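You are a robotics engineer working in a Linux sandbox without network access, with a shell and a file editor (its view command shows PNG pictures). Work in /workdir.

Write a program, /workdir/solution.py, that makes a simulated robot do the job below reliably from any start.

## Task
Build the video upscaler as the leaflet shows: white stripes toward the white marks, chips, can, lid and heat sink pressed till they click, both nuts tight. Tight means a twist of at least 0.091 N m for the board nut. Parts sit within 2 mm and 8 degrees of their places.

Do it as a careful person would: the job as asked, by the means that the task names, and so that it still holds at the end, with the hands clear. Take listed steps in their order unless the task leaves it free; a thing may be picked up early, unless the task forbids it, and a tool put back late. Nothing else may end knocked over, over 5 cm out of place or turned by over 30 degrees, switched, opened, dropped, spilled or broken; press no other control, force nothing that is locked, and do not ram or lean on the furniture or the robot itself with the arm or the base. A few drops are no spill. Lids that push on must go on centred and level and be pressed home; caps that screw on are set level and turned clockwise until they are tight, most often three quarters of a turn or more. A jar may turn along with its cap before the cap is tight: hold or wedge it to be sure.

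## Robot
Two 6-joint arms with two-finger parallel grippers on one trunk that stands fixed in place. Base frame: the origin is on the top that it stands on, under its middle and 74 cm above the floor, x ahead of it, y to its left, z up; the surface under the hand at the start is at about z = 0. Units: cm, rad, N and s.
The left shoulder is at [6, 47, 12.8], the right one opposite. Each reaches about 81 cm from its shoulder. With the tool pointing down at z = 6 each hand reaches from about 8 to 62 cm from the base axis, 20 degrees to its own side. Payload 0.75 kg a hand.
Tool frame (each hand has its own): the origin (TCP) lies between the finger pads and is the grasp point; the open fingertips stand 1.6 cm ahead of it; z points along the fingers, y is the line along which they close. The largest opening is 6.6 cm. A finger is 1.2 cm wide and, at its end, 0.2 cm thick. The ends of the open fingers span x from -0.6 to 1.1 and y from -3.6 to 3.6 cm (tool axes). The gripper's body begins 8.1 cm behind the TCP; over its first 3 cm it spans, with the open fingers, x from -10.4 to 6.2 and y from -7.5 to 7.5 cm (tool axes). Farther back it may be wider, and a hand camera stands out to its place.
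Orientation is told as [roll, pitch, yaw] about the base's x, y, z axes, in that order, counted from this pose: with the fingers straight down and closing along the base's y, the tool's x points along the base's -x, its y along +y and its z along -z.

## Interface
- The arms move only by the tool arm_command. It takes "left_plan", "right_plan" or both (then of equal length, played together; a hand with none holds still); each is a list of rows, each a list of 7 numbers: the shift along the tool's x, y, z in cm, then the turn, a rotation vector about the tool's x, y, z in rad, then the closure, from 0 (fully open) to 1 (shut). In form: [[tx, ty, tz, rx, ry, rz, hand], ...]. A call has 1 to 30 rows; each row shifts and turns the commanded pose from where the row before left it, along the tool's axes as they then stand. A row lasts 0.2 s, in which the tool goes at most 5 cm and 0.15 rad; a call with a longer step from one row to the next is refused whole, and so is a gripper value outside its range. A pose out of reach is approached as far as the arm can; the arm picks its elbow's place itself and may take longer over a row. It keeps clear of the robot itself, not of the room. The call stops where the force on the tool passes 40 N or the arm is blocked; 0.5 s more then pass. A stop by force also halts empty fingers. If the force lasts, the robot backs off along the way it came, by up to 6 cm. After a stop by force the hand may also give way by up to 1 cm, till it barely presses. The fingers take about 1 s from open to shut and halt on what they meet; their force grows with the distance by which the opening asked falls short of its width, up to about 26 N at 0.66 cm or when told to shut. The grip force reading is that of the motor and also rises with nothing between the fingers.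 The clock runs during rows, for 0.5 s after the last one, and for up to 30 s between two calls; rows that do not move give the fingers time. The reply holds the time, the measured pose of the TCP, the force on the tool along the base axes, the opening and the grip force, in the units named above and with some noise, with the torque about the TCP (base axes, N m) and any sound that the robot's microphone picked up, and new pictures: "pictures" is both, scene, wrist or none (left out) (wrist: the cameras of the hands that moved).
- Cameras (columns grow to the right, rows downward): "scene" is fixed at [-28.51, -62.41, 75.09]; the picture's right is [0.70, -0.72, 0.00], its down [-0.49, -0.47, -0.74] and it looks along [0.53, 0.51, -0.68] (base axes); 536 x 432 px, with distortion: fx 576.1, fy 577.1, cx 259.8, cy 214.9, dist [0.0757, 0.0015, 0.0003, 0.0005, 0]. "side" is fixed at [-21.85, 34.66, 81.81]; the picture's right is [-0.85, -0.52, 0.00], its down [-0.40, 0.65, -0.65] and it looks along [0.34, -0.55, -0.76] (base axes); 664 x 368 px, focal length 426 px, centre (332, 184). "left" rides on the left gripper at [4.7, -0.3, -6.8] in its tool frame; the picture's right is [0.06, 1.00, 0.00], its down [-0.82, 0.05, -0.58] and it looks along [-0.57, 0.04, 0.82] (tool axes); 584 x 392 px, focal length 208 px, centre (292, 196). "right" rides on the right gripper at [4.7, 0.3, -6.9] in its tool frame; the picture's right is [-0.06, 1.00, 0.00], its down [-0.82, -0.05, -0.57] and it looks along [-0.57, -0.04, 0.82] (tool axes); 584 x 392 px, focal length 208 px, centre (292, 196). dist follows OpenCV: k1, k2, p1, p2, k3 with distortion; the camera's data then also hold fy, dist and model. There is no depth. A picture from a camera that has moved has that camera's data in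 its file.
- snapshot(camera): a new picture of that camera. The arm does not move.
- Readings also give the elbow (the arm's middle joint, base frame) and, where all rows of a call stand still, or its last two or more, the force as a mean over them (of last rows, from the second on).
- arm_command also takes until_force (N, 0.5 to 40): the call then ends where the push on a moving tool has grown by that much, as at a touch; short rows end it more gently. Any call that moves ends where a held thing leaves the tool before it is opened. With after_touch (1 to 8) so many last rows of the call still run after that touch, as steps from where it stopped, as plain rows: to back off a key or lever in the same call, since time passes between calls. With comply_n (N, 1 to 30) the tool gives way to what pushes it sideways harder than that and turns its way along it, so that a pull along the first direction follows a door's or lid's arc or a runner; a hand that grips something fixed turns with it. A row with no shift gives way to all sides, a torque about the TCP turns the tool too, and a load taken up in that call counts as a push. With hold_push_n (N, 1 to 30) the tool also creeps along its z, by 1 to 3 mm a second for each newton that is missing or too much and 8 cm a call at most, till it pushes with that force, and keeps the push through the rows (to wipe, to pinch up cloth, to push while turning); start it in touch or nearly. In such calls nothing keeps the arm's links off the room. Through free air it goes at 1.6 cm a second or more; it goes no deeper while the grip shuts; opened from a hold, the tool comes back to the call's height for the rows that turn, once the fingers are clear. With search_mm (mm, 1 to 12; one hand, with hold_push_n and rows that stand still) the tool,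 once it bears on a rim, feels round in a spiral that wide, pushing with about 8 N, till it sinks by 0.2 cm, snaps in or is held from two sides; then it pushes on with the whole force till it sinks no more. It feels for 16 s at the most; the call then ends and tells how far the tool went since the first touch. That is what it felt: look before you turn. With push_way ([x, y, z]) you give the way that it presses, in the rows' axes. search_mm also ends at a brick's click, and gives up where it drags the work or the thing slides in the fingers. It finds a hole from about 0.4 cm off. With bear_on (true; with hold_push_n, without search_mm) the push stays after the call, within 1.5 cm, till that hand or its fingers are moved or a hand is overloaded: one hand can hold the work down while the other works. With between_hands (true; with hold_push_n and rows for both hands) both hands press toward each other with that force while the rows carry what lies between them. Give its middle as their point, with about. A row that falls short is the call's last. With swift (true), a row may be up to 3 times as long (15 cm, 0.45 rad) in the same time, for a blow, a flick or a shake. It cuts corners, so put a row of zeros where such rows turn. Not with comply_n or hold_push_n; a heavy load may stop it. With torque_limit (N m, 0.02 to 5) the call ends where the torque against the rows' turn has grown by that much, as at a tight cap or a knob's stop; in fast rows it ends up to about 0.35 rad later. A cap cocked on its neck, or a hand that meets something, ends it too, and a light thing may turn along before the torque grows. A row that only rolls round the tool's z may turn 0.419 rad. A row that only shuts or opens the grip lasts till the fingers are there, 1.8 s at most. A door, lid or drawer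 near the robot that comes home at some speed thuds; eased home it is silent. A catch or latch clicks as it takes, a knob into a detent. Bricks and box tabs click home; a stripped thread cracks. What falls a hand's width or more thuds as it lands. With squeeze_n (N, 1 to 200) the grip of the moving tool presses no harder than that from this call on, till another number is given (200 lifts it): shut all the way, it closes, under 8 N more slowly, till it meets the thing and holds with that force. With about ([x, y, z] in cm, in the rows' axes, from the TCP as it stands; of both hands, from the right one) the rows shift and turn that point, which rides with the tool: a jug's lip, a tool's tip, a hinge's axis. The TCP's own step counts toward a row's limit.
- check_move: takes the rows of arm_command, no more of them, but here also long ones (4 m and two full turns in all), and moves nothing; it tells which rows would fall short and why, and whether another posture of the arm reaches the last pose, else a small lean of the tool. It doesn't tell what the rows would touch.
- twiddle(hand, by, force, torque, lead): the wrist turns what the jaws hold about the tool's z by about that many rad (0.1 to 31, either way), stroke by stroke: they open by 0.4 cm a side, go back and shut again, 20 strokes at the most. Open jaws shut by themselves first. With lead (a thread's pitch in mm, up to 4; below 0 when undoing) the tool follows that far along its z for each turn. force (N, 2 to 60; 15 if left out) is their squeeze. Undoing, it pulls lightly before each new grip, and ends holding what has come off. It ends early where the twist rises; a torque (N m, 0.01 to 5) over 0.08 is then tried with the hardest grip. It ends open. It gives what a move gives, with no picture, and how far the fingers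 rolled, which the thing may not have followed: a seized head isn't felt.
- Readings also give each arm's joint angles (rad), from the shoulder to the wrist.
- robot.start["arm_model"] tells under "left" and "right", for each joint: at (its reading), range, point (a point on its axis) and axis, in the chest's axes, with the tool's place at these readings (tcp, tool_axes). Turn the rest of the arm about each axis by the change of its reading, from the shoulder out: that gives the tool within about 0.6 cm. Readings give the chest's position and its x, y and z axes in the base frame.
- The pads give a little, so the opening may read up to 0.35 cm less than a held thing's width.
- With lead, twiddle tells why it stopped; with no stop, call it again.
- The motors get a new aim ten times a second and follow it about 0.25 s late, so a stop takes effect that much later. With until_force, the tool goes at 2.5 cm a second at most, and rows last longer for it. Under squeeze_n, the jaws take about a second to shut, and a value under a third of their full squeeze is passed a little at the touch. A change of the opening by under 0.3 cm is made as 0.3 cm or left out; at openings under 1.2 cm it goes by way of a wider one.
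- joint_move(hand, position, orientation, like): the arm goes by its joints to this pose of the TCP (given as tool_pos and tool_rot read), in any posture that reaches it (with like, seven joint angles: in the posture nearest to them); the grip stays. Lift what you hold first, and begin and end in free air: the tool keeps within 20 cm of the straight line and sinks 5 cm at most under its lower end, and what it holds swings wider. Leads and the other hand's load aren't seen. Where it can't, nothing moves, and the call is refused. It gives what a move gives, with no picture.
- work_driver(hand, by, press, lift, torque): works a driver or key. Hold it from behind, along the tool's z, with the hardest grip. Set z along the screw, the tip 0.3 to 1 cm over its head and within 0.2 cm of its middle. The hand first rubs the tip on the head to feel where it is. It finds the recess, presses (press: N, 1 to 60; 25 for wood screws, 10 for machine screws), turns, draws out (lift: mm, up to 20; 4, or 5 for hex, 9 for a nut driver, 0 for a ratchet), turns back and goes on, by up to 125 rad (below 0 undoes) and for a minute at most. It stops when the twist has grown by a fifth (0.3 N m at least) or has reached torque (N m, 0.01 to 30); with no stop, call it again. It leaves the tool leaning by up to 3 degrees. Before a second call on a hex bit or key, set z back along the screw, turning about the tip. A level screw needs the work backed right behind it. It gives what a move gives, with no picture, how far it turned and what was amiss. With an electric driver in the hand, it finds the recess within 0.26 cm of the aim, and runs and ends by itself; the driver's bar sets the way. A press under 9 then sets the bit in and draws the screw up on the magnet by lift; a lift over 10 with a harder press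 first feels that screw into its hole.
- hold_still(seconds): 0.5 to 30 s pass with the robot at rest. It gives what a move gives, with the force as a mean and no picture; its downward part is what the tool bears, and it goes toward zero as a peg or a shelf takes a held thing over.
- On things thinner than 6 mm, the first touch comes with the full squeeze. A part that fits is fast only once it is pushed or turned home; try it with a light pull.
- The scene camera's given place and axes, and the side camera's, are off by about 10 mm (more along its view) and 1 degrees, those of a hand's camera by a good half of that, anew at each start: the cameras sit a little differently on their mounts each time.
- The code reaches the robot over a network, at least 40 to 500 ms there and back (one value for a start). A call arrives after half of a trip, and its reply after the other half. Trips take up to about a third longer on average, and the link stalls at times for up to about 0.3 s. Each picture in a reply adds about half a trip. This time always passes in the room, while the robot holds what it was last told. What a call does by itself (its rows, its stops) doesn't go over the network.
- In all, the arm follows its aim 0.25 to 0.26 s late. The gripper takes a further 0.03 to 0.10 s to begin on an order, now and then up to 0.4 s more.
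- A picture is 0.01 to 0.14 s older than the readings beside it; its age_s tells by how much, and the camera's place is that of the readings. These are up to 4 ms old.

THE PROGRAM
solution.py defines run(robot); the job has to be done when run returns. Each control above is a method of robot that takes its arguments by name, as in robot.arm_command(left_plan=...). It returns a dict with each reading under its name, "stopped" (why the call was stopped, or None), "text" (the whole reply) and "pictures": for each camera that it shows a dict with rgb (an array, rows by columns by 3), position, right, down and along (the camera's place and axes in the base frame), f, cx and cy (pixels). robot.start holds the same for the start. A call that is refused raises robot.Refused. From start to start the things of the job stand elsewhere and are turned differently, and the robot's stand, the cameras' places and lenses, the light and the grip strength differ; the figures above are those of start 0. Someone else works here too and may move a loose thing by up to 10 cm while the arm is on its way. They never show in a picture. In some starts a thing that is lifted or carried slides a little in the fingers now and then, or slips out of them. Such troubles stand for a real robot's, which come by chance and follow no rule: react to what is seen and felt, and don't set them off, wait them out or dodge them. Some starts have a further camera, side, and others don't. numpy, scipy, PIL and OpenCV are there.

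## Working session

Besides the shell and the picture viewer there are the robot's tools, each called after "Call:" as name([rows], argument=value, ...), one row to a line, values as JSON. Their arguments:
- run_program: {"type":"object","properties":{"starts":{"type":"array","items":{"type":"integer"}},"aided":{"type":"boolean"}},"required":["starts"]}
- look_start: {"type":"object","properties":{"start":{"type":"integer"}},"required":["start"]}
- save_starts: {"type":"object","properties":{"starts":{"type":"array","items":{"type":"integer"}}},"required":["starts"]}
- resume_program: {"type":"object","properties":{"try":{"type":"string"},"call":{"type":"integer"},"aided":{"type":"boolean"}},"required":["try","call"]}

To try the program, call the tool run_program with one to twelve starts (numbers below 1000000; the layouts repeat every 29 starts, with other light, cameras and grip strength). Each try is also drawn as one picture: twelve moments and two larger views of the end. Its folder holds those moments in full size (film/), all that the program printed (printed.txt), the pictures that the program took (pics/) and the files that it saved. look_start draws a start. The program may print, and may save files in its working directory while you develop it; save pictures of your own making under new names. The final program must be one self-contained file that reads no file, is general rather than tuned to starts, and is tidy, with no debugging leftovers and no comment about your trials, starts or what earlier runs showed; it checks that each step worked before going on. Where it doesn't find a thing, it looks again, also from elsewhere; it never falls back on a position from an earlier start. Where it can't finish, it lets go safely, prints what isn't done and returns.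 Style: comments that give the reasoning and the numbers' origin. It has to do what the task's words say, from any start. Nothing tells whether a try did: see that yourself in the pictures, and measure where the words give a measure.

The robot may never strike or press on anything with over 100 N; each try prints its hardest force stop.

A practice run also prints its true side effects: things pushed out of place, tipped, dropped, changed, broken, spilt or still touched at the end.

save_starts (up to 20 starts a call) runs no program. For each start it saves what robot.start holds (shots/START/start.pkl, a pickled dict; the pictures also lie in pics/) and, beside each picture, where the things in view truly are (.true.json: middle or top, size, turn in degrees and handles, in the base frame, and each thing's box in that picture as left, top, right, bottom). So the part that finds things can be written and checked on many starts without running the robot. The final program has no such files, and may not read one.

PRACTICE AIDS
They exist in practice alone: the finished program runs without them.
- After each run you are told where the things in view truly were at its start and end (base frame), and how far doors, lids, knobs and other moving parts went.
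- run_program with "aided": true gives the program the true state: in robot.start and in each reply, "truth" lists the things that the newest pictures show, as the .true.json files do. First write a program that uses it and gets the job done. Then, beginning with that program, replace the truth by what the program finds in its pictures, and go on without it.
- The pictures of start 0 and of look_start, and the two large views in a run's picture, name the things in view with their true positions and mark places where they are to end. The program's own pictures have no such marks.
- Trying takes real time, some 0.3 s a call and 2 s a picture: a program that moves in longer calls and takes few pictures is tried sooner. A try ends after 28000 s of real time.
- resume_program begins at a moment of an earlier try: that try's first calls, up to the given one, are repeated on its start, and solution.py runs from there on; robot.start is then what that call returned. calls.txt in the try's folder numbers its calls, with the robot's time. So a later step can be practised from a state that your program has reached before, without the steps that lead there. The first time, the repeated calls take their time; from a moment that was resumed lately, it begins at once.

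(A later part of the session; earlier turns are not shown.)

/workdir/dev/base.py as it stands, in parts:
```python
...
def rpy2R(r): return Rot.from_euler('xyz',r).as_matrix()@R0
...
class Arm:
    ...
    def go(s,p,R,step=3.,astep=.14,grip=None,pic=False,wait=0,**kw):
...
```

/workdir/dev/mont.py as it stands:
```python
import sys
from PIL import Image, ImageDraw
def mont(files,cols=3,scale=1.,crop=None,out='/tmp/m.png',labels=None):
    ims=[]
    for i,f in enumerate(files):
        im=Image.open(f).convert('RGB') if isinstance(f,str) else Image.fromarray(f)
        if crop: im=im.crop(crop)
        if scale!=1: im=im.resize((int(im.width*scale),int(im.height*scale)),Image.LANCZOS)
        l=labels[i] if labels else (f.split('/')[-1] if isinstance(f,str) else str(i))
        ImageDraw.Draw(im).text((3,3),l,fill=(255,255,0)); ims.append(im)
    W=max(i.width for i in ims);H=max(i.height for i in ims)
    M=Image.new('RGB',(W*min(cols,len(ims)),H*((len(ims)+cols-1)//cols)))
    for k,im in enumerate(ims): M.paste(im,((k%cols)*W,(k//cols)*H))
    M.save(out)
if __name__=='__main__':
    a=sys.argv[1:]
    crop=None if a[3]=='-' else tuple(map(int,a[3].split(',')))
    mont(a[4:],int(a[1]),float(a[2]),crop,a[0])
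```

View /tmp/m.png

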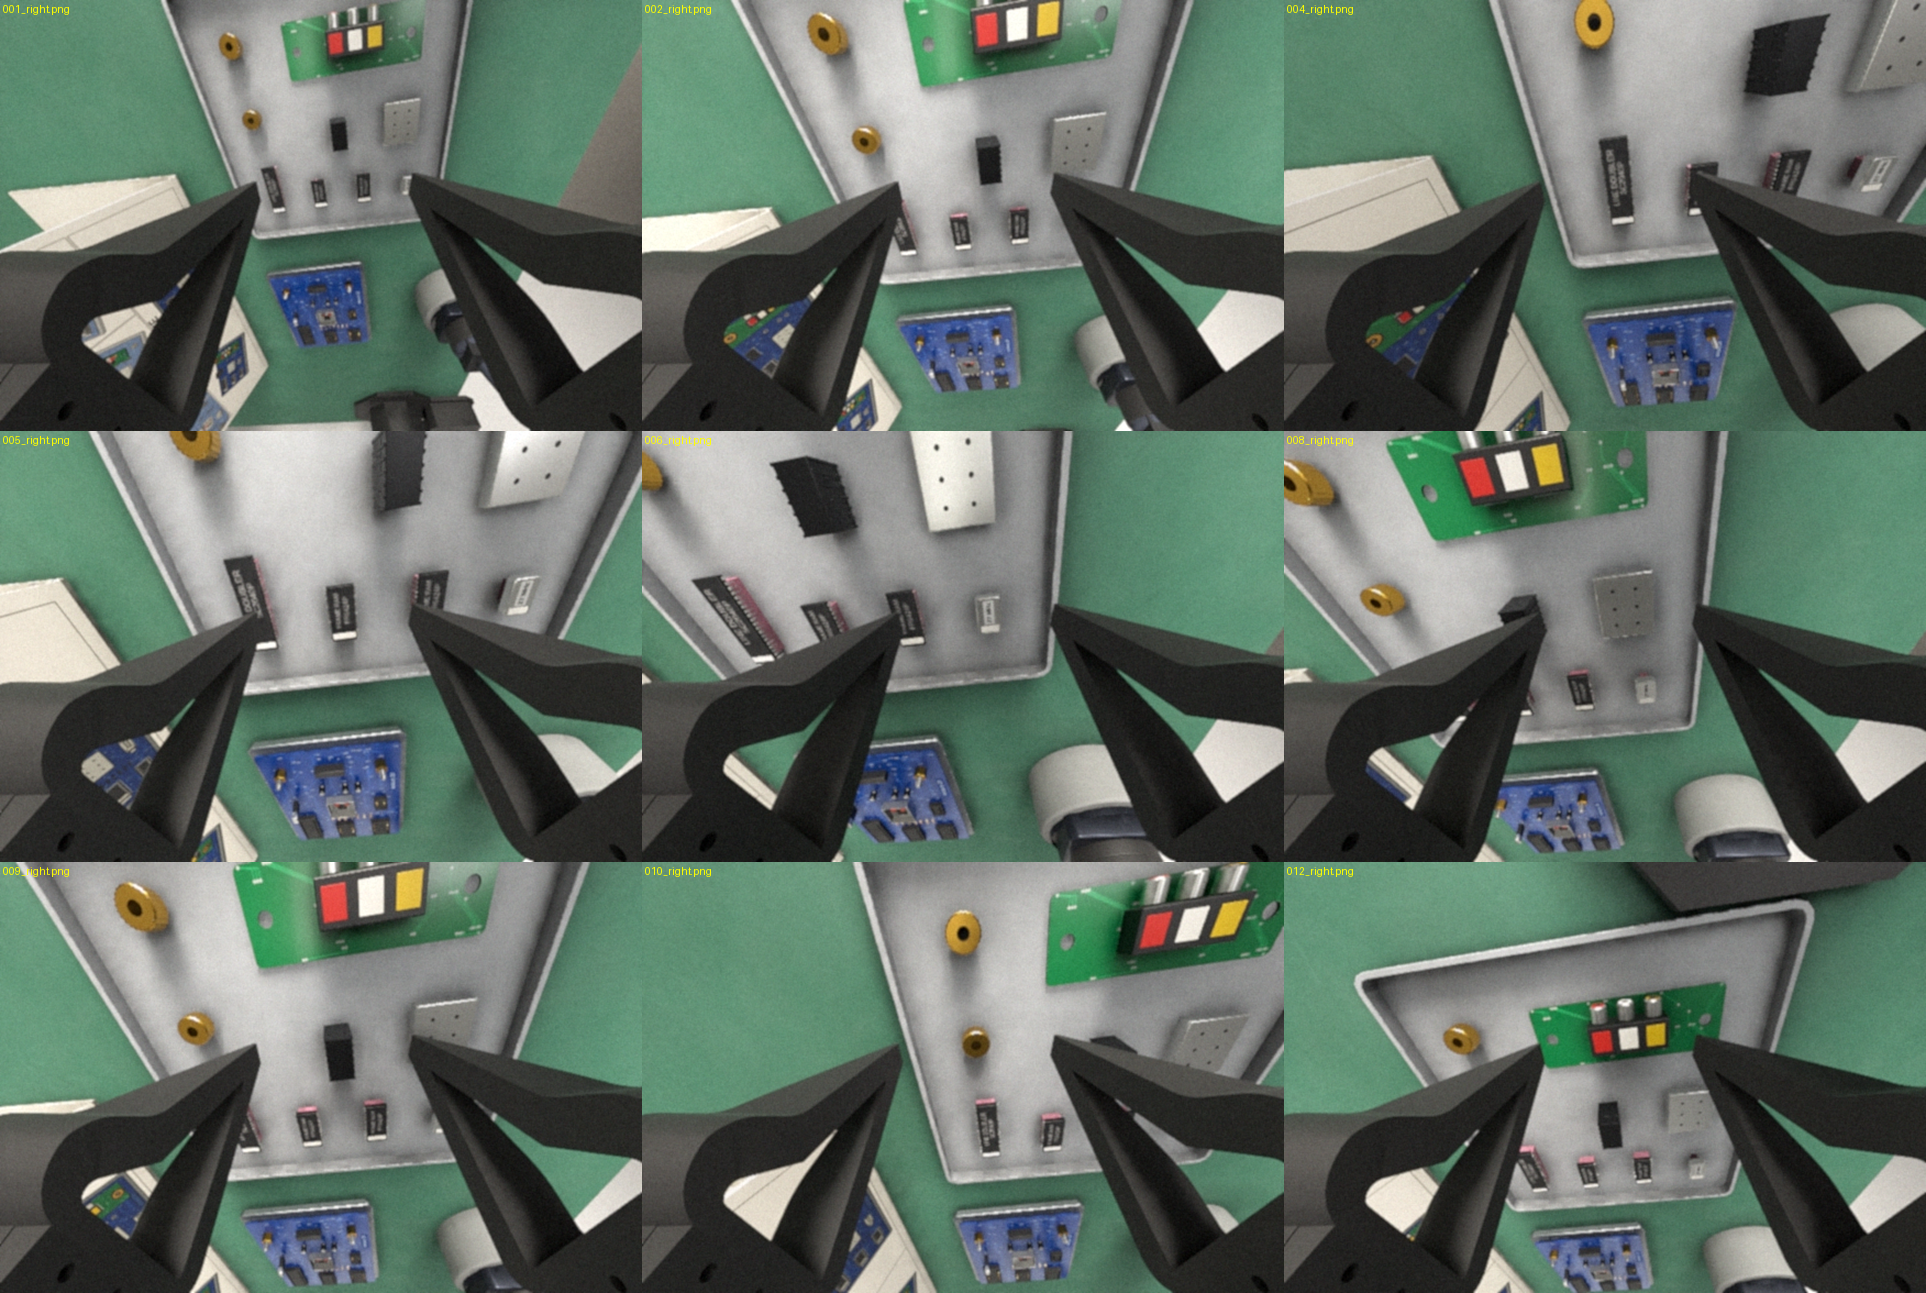

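View /tmp/m2.png

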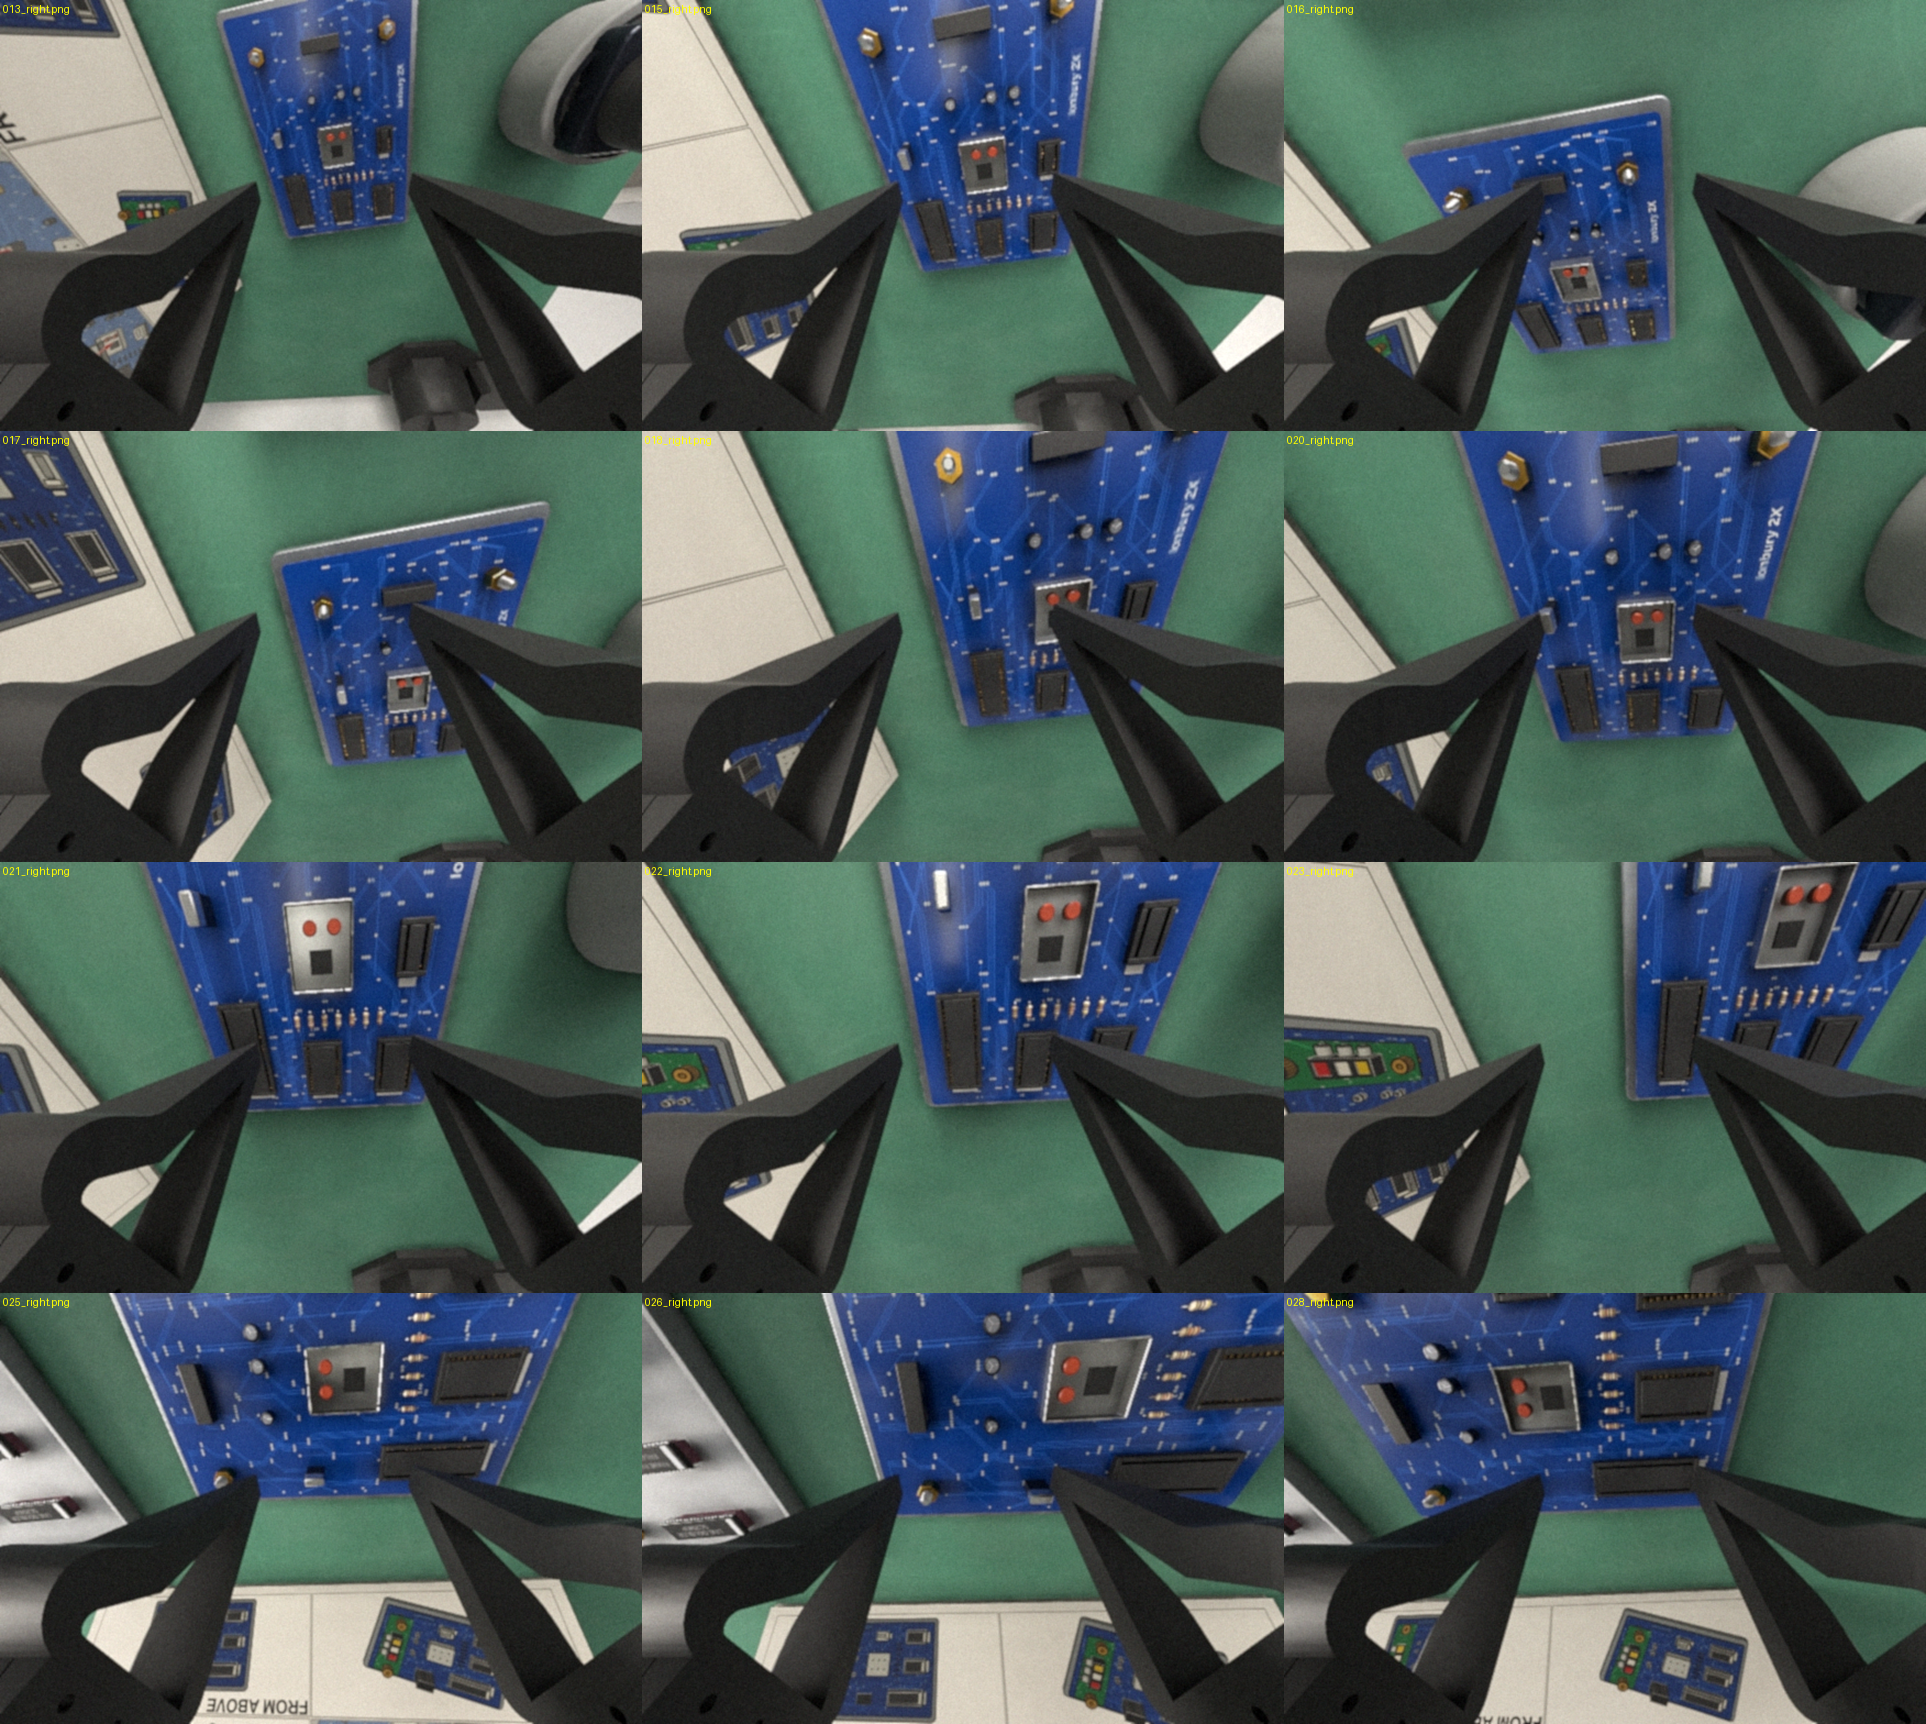

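```bash
cd /workdir; cat > /tmp/t.py <<'EOF'
import pickle,sys,cv2
sys.path.insert(0,'dev')
from base import *
from mont import mont
ims=[]
for i in range(40):
    s=pickle.load(open(f'shots/{i}/start.pkl','rb'))
    p=s['pictures']['right'];R=rpy2R(s['right_tool_rot'])
    g=cv2.cvtColor(p['rgb'],cv2.COLOR_RGB2GRAY).astype(float)
    gm=np.hypot(cv2.Sobel(g,cv2.CV_64F,1,0),cv2.Sobel(g,cv2.CV_64F,0,1))/8
    sc=s['pictures']['scene']
    print(i,p['rgb'].shape,p['f'],p.get('dist'),np.round(R.T@(p['position']-s['right_tool_pos']),2),np.round(R.T@p['along'],3),np.round(R.T@p['right'],3),round(np.percentile(gm,99.5),1),round(g.mean()),'|',sc['position'],sc['f'],s['pictures']['side']['position'],s['pictures']['side']['f'])
    ims.append(p['rgb'])
mont(ims[:24],6,1.6,(190,130,400,250))
EOF
python3 /tmp/t.py
```

```text
0 (392, 584, 3) 207.8 None [ 4.76  0.4  -6.87] [-0.574 -0.036  0.818] [-0.06   0.998  0.002] 54.4 119 | [-28.51 -62.41  75.09] 576.1 [-21.85  34.66  81.81] 425.6
1 (392, 584, 3) 207.8 None [ 4.69  0.35 -6.89] [-0.575 -0.035  0.818] [-0.06   0.998  0.001] 84.4 131 | [-48.45 -51.57  63.47] 585.6 [ -3.77   2.71 111.46] 414.5
2 (392, 584, 3) 207.8 None [ 4.66  0.22 -6.89] [-0.574 -0.034  0.818] [-0.061  0.998 -0.001] 65.9 114 | [-38.62 -61.69  64.02] 566.5 [ 22.83 -77.12  63.93] 478.6
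3 (392, 584, 3) 207.8 None [ 4.66  0.17 -6.89] [-0.575 -0.031  0.818] [-0.057  0.998 -0.002] 52.5 127 | [-39.7  -58.1   64.73] 585.6 [  22.98 -106.17   82.03] 505.5
4 (392, 584, 3) 207.8 None [ 4.81  0.36 -6.89] [-0.574 -0.032  0.818] [-0.059  0.998 -0.002] 61.2 119 | [-33.38 -53.05  82.99] 585.6 [-12.26  36.91  82.96] 452.8
5 (392, 584, 3) 207.8 None [ 4.69  0.2  -6.89] [-0.574 -0.033  0.818] [-0.059  0.998 -0.001] 73.1 136 | [-52.15 -62.68 109.13] 585.6 [ 52.24 -82.69 102.84] 505.5
6 (392, 584, 3) 207.8 None [ 4.74  0.18 -6.88] [-0.574 -0.035  0.818] [-0.059  0.998  0.001] 82.6 116 | [ 26.71 -83.56  65.26] 583.0 [-37.01 -69.64  65.32] 505.5
7 (392, 584, 3) 207.8 None [ 4.62  0.24 -6.88] [-0.573 -0.034  0.819] [-0.06   0.998 -0.   ] 52.1 125 | [-27.89  41.66  98.21] 585.6 [-48.88 -57.9   68.78] 505.5
8 (392, 584, 3) 207.8 None [ 4.78  0.35 -6.88] [-0.575 -0.036  0.817] [-0.062  0.998  0.   ] 80.8 156 | [-32.2  -30.66  91.85] 478.6 [54.8  43.23 91.89] 481.0
9 (392, 584, 3) 207.8 None [ 4.69  0.35 -6.87] [-0.575 -0.036  0.817] [-0.061  0.998  0.001] 81.5 133 | [-24.25 -59.42  80.86] 492.8 [ -48.57 -106.14  134.45] 505.5
10 (392, 584, 3) 207.8 None [ 4.62  0.22 -6.88] [-0.575 -0.035  0.817] [-0.059  0.998  0.   ] 52.9 106 | [-45.65 -64.78  51.11] 585.6 [-45.13 -56.09 119.32] 505.5
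11 (392, 584, 3) 207.8 None [ 4.87  0.25 -6.89] [-0.576 -0.036  0.817] [-0.059  0.998  0.002] 47.4 101 | [-17.48  34.86  81.29] 510.6 [56.66 13.18 79.52] 408.2
12 (392, 584, 3) 207.8 None [ 4.81  0.29 -6.89] [-0.574 -0.034  0.818] [-0.059  0.998 -0.   ] 74.3 155 | [-12.15  31.33  87.42] 453.0 [  6.11 -77.44  74.36] 492.8
13 (392, 584, 3) 207.8 None [ 4.78  0.37 -6.89] [-0.576 -0.034  0.817] [-0.059  0.998 -0.001] 56.2 103 | [   8.46 -105.94  104.23] 585.6 [-30.18 -17.38 146.08] 505.5
14 (392, 584, 3) 207.8 None [ 4.82  0.28 -6.89] [-0.575 -0.036  0.817] [-0.06   0.998  0.002] 56.8 141 | [-29.34 -67.78  64.66] 559.8 [ 33.49 -75.1   64.6 ] 472.0
15 (392, 584, 3) 207.8 None [ 4.58  0.28 -6.88] [-0.575 -0.036  0.818] [-0.061  0.998  0.001] 68.7 124 | [-42.5  -59.81  69.29] 585.6 [ -83.56 -103.29  114.56] 505.5
16 (392, 584, 3) 207.8 None [ 4.58  0.22 -6.91] [-0.574 -0.035  0.818] [-0.06   0.998  0.001] 60.0 130 | [-47.26 -74.5  100.63] 585.6 [ 51.82 -59.91  69.25] 500.4
17 (392, 584, 3) 207.8 None [ 4.71  0.16 -6.9 ] [-0.573 -0.034  0.819] [-0.06   0.998  0.   ] 64.0 120 | [-23.69 -57.92  81.33] 470.4 [ 37.42 -90.16 104.45] 505.5
18 (392, 584, 3) 207.8 None [ 4.6   0.18 -6.87] [-0.576 -0.035  0.817] [-0.06   0.998  0.   ] 60.7 116 | [-32.25 -66.37  76.69] 521.1 [ 27.49 -77.31  76.63] 464.2
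19 (392, 584, 3) 207.8 None [ 4.68  0.37 -6.88] [-0.573 -0.035  0.819] [-0.061  0.998  0.   ] 49.1 114 | [-40.77 -54.33  71.22] 560.7 [-31.18  42.31  94.25] 505.5
20 (392, 584, 3) 207.8 None [ 4.7   0.17 -6.88] [-0.575 -0.034  0.818] [-0.06   0.998 -0.   ] 67.5 123 | [-28.74 -69.22  62.1 ] 577.7 [  30.99 -100.72   87.17] 505.5
21 (392, 584, 3) 207.8 None [ 4.61  0.31 -6.9 ] [-0.575 -0.033  0.818] [-0.059  0.998 -0.001] 62.5 119 | [-38.5  -63.47  67.2 ] 562.0 [ 23.36 -81.05  63.48] 492.9
22 (392, 584, 3) 207.8 None [ 4.63  0.22 -6.9 ] [-0.574 -0.034  0.818] [-0.06   0.998 -0.   ] 58.2 89 | [-46.48 -60.7   72.44] 538.9 [ 53.29 -40.63  97.91] 505.5
23 (392, 584, 3) 207.8 None [ 4.77  0.37 -6.89] [-0.573 -0.033  0.819] [-0.059  0.998 -0.001] 60.0 129 | [-30.59 -59.41  71.32] 541.7 [ 27.38 -69.75  71.22] 469.4
24 (392, 584, 3) 207.8 None [ 4.74  0.42 -6.87] [-0.574 -0.035  0.818] [-0.06   0.998  0.   ] 71.2 125 | [-32.92 -50.69  90.27] 485.0 [-65.49 -90.4  144.93] 505.5
25 (392, 584, 3) 207.8 None [ 4.59  0.35 -6.9 ] [-0.575 -0.033  0.817] [-0.06   0.998 -0.002] 65.7 117 | [-22.05 -49.74  90.9 ] 441.4 [-48.1  -91.47 147.52] 505.5
26 (392, 584, 3) 207.8 None [ 4.8   0.36 -6.89] [-0.575 -0.035  0.817] [-0.062  0.998 -0.   ] 89.7 138 | [ -0.75 -51.16  96.11] 585.6 [56.98 34.45 96.28] 505.5
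27 (392, 584, 3) 207.8 None [ 4.77  0.24 -6.88] [-0.574 -0.033  0.818] [-0.059  0.998 -0.001] 51.7 106 | [-23.4  -43.72  89.52] 443.3 [-23.49  51.55  94.84] 505.5
28 (392, 584, 3) 207.8 None [ 4.58  0.24 -6.89] [-0.573 -0.034  0.819] [-0.062  0.998 -0.002] 79.5 124 | [-31.93 -49.56  84.19] 522.7 [-61.23 -86.15 143.21] 505.5
29 (392, 584, 3) 207.8 None [ 4.76  0.39 -6.88] [-0.575 -0.037  0.817] [-0.062  0.998  0.001] 56.8 111 | [-38.64 -59.16  72.94] 585.6 [-13.39  36.24  84.02] 404.3
30 (392, 584, 3) 207.8 None [ 4.71  0.26 -6.8 ] [-0.574 -0.036  0.818] [-0.06   0.998  0.001] 65.3 115 | [-40.03 -40.82  86.96] 497.5 [-16.04  18.99 109.67] 505.5
31 (392, 584, 3) 207.8 None [ 4.65  0.39 -6.89] [-0.573 -0.036  0.819] [-0.062  0.998  0.001] 85.2 128 | [-32.   -46.08  86.35] 477.2 [ 18.14   7.42 112.98] 486.6
32 (392, 584, 3) 207.8 None [ 4.75  0.39 -6.87] [-0.574 -0.033  0.818] [-0.059  0.998 -0.001] 66.5 107 | [-37.57 -61.71  75.88] 584.2 [ 20.75 -78.35  75.82] 444.8
33 (392, 584, 3) 207.8 None [ 4.58  0.26 -6.9 ] [-0.575 -0.033  0.818] [-0.059  0.998 -0.001] 73.1 128 | [-44.48 -59.5   70.22] 585.6 [ 14.7  -80.91  70.14] 505.5
34 (392, 584, 3) 207.8 None [ 4.78  0.38 -6.89] [-0.574 -0.035  0.818] [-0.06   0.998  0.   ] 58.4 119 | [-34.54 -28.88  96.4 ] 456.1 [54.46 37.2  96.44] 491.6
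35 (392, 584, 3) 207.8 None [ 4.67  0.39 -6.9 ] [-0.574 -0.034  0.818] [-0.061  0.998 -0.001] 61.6 140 | [-35.8  -56.64  83.11] 549.0 [ 20.46 -99.88 106.08] 505.5
36 (392, 584, 3) 207.8 None [ 4.64  0.17 -6.91] [-0.574 -0.035  0.818] [-0.06   0.998  0.   ] 70.7 129 | [-20.15 -55.56  81.85] 585.6 [ 49.03 -73.47  59.08] 499.8
37 (392, 584, 3) 207.8 None [ 4.6   0.37 -6.87] [-0.573 -0.034  0.819] [-0.059  0.998 -0.   ] 71.7 128 | [-40.13 -40.77  79.98] 585.6 [55.07 46.34 90.09] 489.4
38 (392, 584, 3) 207.8 None [ 4.67  0.37 -6.92] [-0.574 -0.033  0.819] [-0.059  0.998 -0.001] 40.9 89 | [-24.13 -69.88  72.14] 484.2 [ 36.97 -71.63  72.91] 500.7
39 (392, 584, 3) 207.8 None [ 4.56  0.29 -6.87] [-0.573 -0.035  0.819] [-0.06   0.998  0.   ] 64.9 121 | [-31.34 -58.72  71.79] 585.6 [-17.96  40.04  74.01] 484.3
```

View /tmp/m.png

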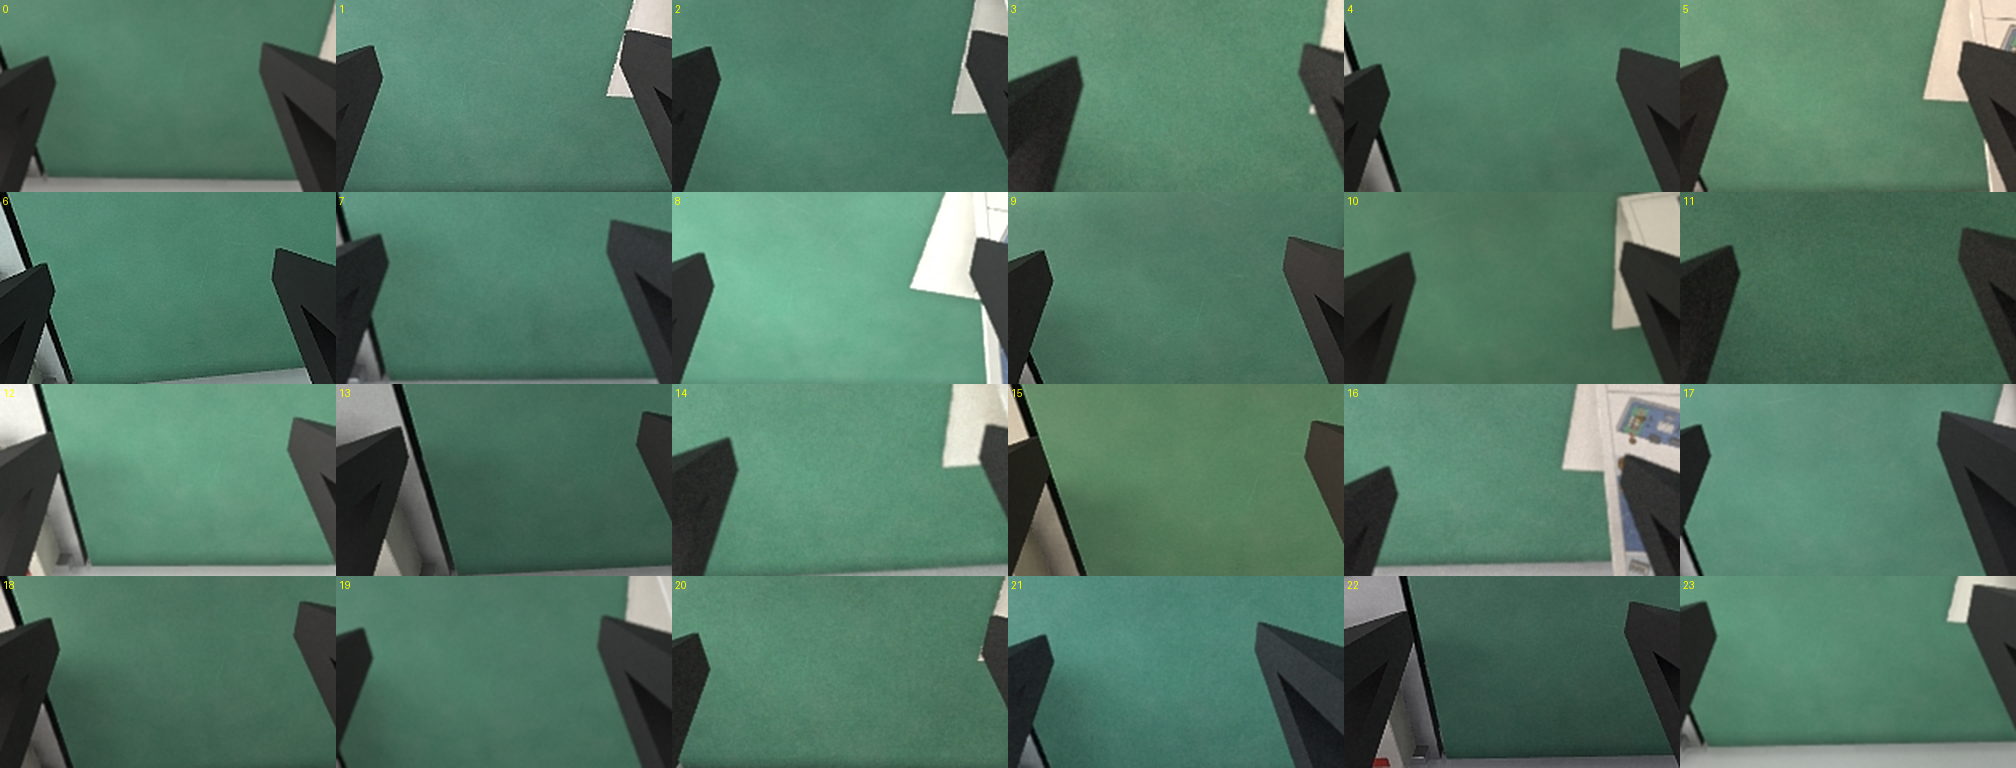

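```bash
cd /workdir; cat > dev/e2.py <<'EOF'
def run(robot):
    T={}
    for t in robot.start['truth']: T.setdefault(t['name'],t)
    a=Arm(robot,'right')
    b=np.array(T['upscaler board']['centre']); tr=np.array(T['chip tray']['centre'])
    def v(p,yaw,tilt=0):
        R=rpy2R([0,-np.radians(tilt),np.radians(yaw)])
        r=a.go(p,R,pic=True,wait=2)
        print('cmd',np.round(p,2),yaw,tilt,'meas',r['right_tool_pos'],r['right_tool_rot'],r['right_ft_force'],r['stopped'],r['time_s'])
        return r
    def over(c,dx,dy,z,yaw,tilt=0,back=0):
        y=np.radians(yaw)
        v([c[0]+dx-back*np.cos(y),c[1]+dy-back*np.sin(y),z],yaw,tilt)
    over(tr,0,0,16,90)
    for yaw in (90,45,0,135,180):
        over(tr,0,0,11,yaw,0,-2)
        for dx,dy in [(6.6,5),(2,6),(-2.6,6),(-7,6),(-6,0),(-.6,0),(6.8,-2),(-2.4,-5.5)]:
            if yaw!=90 and dx==-2.6: continue
            over(tr,dx,dy,5.5,yaw,0,-2.5)
    over(tr,0,0,12,90)
    over(tr,0,0,12,0,35)
    for dx,dy in [(-7,6),(-6,0),(-3,-4),(3,4),(5,-2)]:
        over(tr,dx,dy,6,0,35,1)
    over(tr,0,3,12,90,25)
    for dx,dy in [(6,5),(0,5),(-6,5),(-3,1)]:
        over(tr,dx,dy,6,90,25,0)
    over(tr,0,3,14,90)
    over(b,0,0,16,90)
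    for yaw in (90,45,0,135,180):
        over(b,1,0,12,yaw,0,-2)
        for dx,dy in [(3,5),(-2,5),(-2,0),(3,0),(3,-6),(-2,-6)]:
            over(b,dx+(2 if yaw>100 else 0),dy,7,yaw,0,-2.5 if yaw<100 else -1)
    over(b,0,0,12,90)
    over(b,0,0,12,90,35)
    for dx,dy in [(3,5),(-2,5),(-2,0),(3,0),(3,-6),(-2,-6)]:
        over(b,dx,dy,6.5,90,35,2)
    over(b,4,-6,12,30,30)
    over(b,4,-6,7,30,30)
    over(b,4,0,7,50,30)
    over(b,4,0,14,0,0)
    for z,x in ((9,29),(15,31),(21,34)):
        for y in (-14,-7,0,7):
            v([x-3,y-2.3,z],0,25)
    pickle.dump(a.log,open('log.pkl','wb'))
EOF
cat dev/base.py dev/e2.py > solution.py
```

```text
(no output)
```

Call:
run_program(starts=[31], aided=true)

```text
start 31: the program ran to its end; ended at 215 s after 115 calls; force stops 0; side effects: none; picture: runs/005_start31/film.png
truly, at the start (base frame, cm): upscaler board middle [18.4, -0.2, 1.7], turned -75.0 degrees; output board middle [10.6, -31.2, 1.1], turned -90.0 degrees; long scaler chip middle [19.6, -20.0, 1.2], turned -90.0 degrees; frame store chip middle [15.0, -19.0, 1.2], turned -90.0 degrees; frame store chip middle [10.4, -19.0, 1.2], turned -90.0 degrees; clock can middle [6.0, -18.8, 1.3], turned -90.0 degrees; shield lid middle [6.8, -24.8, 0.8], turned -90.0 degrees; heat sink middle [12.4, -24.8, 1.5], turned -90.0 degrees; board nut middle [19.8, -27.0, 1.0], turned -90.0 degrees; board nut middle [19.8, -32.2, 1.0], turned -90.0 degrees; chip tray middle [13.0, -25.0, 0.7], turned -90.0 degrees; leaflet middle [39.7, -2.8, 13.3], turned -90.0 degrees
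truly, at the end (base frame, cm): upscaler board middle [18.4, -0.2, 1.7], turned -75.0 degrees; output board middle [10.6, -31.2, 1.1], turned -90.0 degrees; long scaler chip middle [19.6, -20.0, 1.2], turned -90.0 degrees; frame store chip middle [15.0, -19.0, 1.2], turned -90.0 degrees; frame store chip middle [10.4, -19.0, 1.2], turned -90.0 degrees; clock can middle [6.0, -18.8, 1.3], turned -90.0 degrees; shield lid middle [6.8, -24.8, 0.8], turned -90.0 degrees; heat sink middle [12.4, -24.8, 1.5], turned -90.0 degrees; board nut middle [14.8, -23.8, 1.0], turned -96.0 degrees; board nut middle [19.8, -32.2, 1.0], turned -90.0 degrees; leaflet middle [39.7, -2.8, 13.3], turned -90.0 degrees; chip tray middle [13.0, -25.0, 0.7], turned -90.0 degrees
0 0 meas [18.78, -0.61, 11.39] [-0.009, 0.016, 1.569] [-1.4, -6.1, -1.4] None 171.5
cmd [18.4 -0.2 12. ] 90 35 meas [18.49, -0.3, 10.62] [-0.005, -0.579, 1.574] [1.3, 5.2, -0.7] None 173.6
cmd [21.4  2.8  6.5] 90 35 meas [21.37, 2.22, 5.77] [-0.007, -0.591, 1.576] [-1.8, -3.9, 1.3] None 175.3
cmd [16.4  2.8  6.5] 90 35 meas [16.68, 2.47, 4.96] [-0.005, -0.58, 1.571] [1.3, 5.7, -1.4] None 176.9
cmd [16.4 -2.2  6.5] 90 35 meas [16.48, -2.51, 5.26] [-0.007, -0.583, 1.576] [1.8, 5.9, -1.6] None 178.4
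cmd [21.4 -2.2  6.5] 90 35 meas [21.49, -2.68, 6.0] [-0.012, -0.597, 1.576] [-2.6, -3.1, 1.0] None 179.9
cmd [21.4 -8.2  6.5] 90 35 meas [21.63, -8.37, 5.5] [-0.003, -0.588, 1.575] [2.1, 4.0, -0.7] None 181.5
cmd [16.4 -8.2  6.5] 90 35 meas [16.77, -8.34, 5.54] [-0.005, -0.59, 1.573] [2.0, 4.8, -2.1] None 183.0
cmd [22.4 -6.2 12. ] 30 30 meas [22.65, -6.61, 11.43] [-0.019, -0.524, 0.533] [-0.8, -4.3, -0.4] None 185.7
cmd [22.4 -6.2  7. ] 30 30 meas [22.72, -6.29, 6.97] [-0.012, -0.529, 0.529] [0.2, 0.1, 2.0] None 187.2
cmd [22.4 -0.2  7. ] 50 30 meas [22.53, -0.73, 6.48] [-0.017, -0.515, 0.88] [-1.5, -4.1, 0.1] None 188.9
cmd [22.4 -0.2 14. ] 0 0 meas [22.55, -0.47, 13.31] [-0.017, -0.009, 0.003] [-2.5, -6.8, -1.8] None 191.7
cmd [ 26.  -16.3   9. ] 0 25 meas [26.05, -16.34, 8.2] [-0.024, -0.436, 0.009] [1.7, 4.1, -1.5] None 194.0
cmd [26.  -9.3  9. ] 0 25 meas [26.22, -9.77, 8.54] [-0.016, -0.445, 0.006] [-0.8, -3.7, 0.3] None 195.7
cmd [26.  -2.3  9. ] 0 25 meas [26.37, -2.7, 8.51] [-0.016, -0.445, 0.0] [-1.4, -4.2, -0.3] None 197.4
cmd [26.   4.7  9. ] 0 25 meas [26.41, 4.26, 8.4] [-0.017, -0.445, 0.0] [-1.9, -7.3, -0.2] None 199.2
cmd [ 28.  -16.3  15. ] 0 25 meas [28.04, -16.2, 14.29] [-0.025, -0.438, 0.005] [1.6, 4.7, 0.1] None 201.9
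cmd [28.  -9.3 15. ] 0 25 meas [28.1, -9.67, 14.63] [-0.016, -0.443, 0.005] [-1.7, -4.2, -0.2] None 203.6
cmd [28.  -2.3 15. ] 0 25 meas [28.2, -2.7, 14.49] [-0.016, -0.445, 0.0] [-1.3, -6.2, -0.3] None 205.3
cmd [28.   4.7 15. ] 0 25 meas [28.32, 4.35, 14.34] [-0.017, -0.445, 0.0] [-2.1, -8.6, -2.2] None 207.1
cmd [ 31.  -16.3  21. ] 0 25 meas [31.15, -16.16, 20.13] [-0.024, -0.436, 0.005] [2.9, 4.3, 1.4] None 209.8
cmd [31.  -9.3 21. ] 0 25 meas [31.0, -9.66, 20.41] [-0.014, -0.438, 0.003] [-1.6, -4.5, -0.5] None 211.5
cmd [31.  -2.3 21. ] 0 25 meas [31.07, -2.6, 20.42] [-0.014, -0.44, 0.002] [-2.3, -6.0, -0.9] None 213.3
cmd [31.   4.7 21. ] 0 25 meas [31.11, 4.61, 20.36] [-0.016, -0.438, 0.002] [-1.8, -8.8, -3.5] None 215.0
```

```bash
cd /workdir; cat > /tmp/t.py <<'EOF'
import pickle,sys,cv2
sys.path.insert(0,'dev')
from base import *
from mont import mont
L=pickle.load(open('runs/005_start31/log.pkl','rb'))
prev=None
for i,l in enumerate(L):
    n=[(t['centre'],t['yaw']) for t in l[2]['truth'] if t['name']=='board nut']
    if n!=prev: print(i,n,l[0],l[2]['right_tool_pos'],l[2]['time_s'])
    prev=n
ims=[l[2]['pictures']['right']['rgb'] for l in L]
mont(ims[1:13],3,1.1,None,'/tmp/m.png',[str(i) for i in range(1,13)])
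mont(ims[42:54],3,1.1,None,'/tmp/m2.png',[str(i) for i in range(42,54)])
EOF
python3 /tmp/t.py
```

```text
0 [([19.8, -27.0, 1.0], -90.0), ([19.8, -32.2, 1.0], -90.0)] [ 13. -25.  16.] [13.12, -25.03, 16.12] 3.4
17 [([14.8, -23.8, 1.0], -96.0), ([19.8, -32.2, 1.0], -90.0)] [ 12.36776695 -28.73223305   5.5       ] [12.72, -28.67, 5.39] 32.6
```

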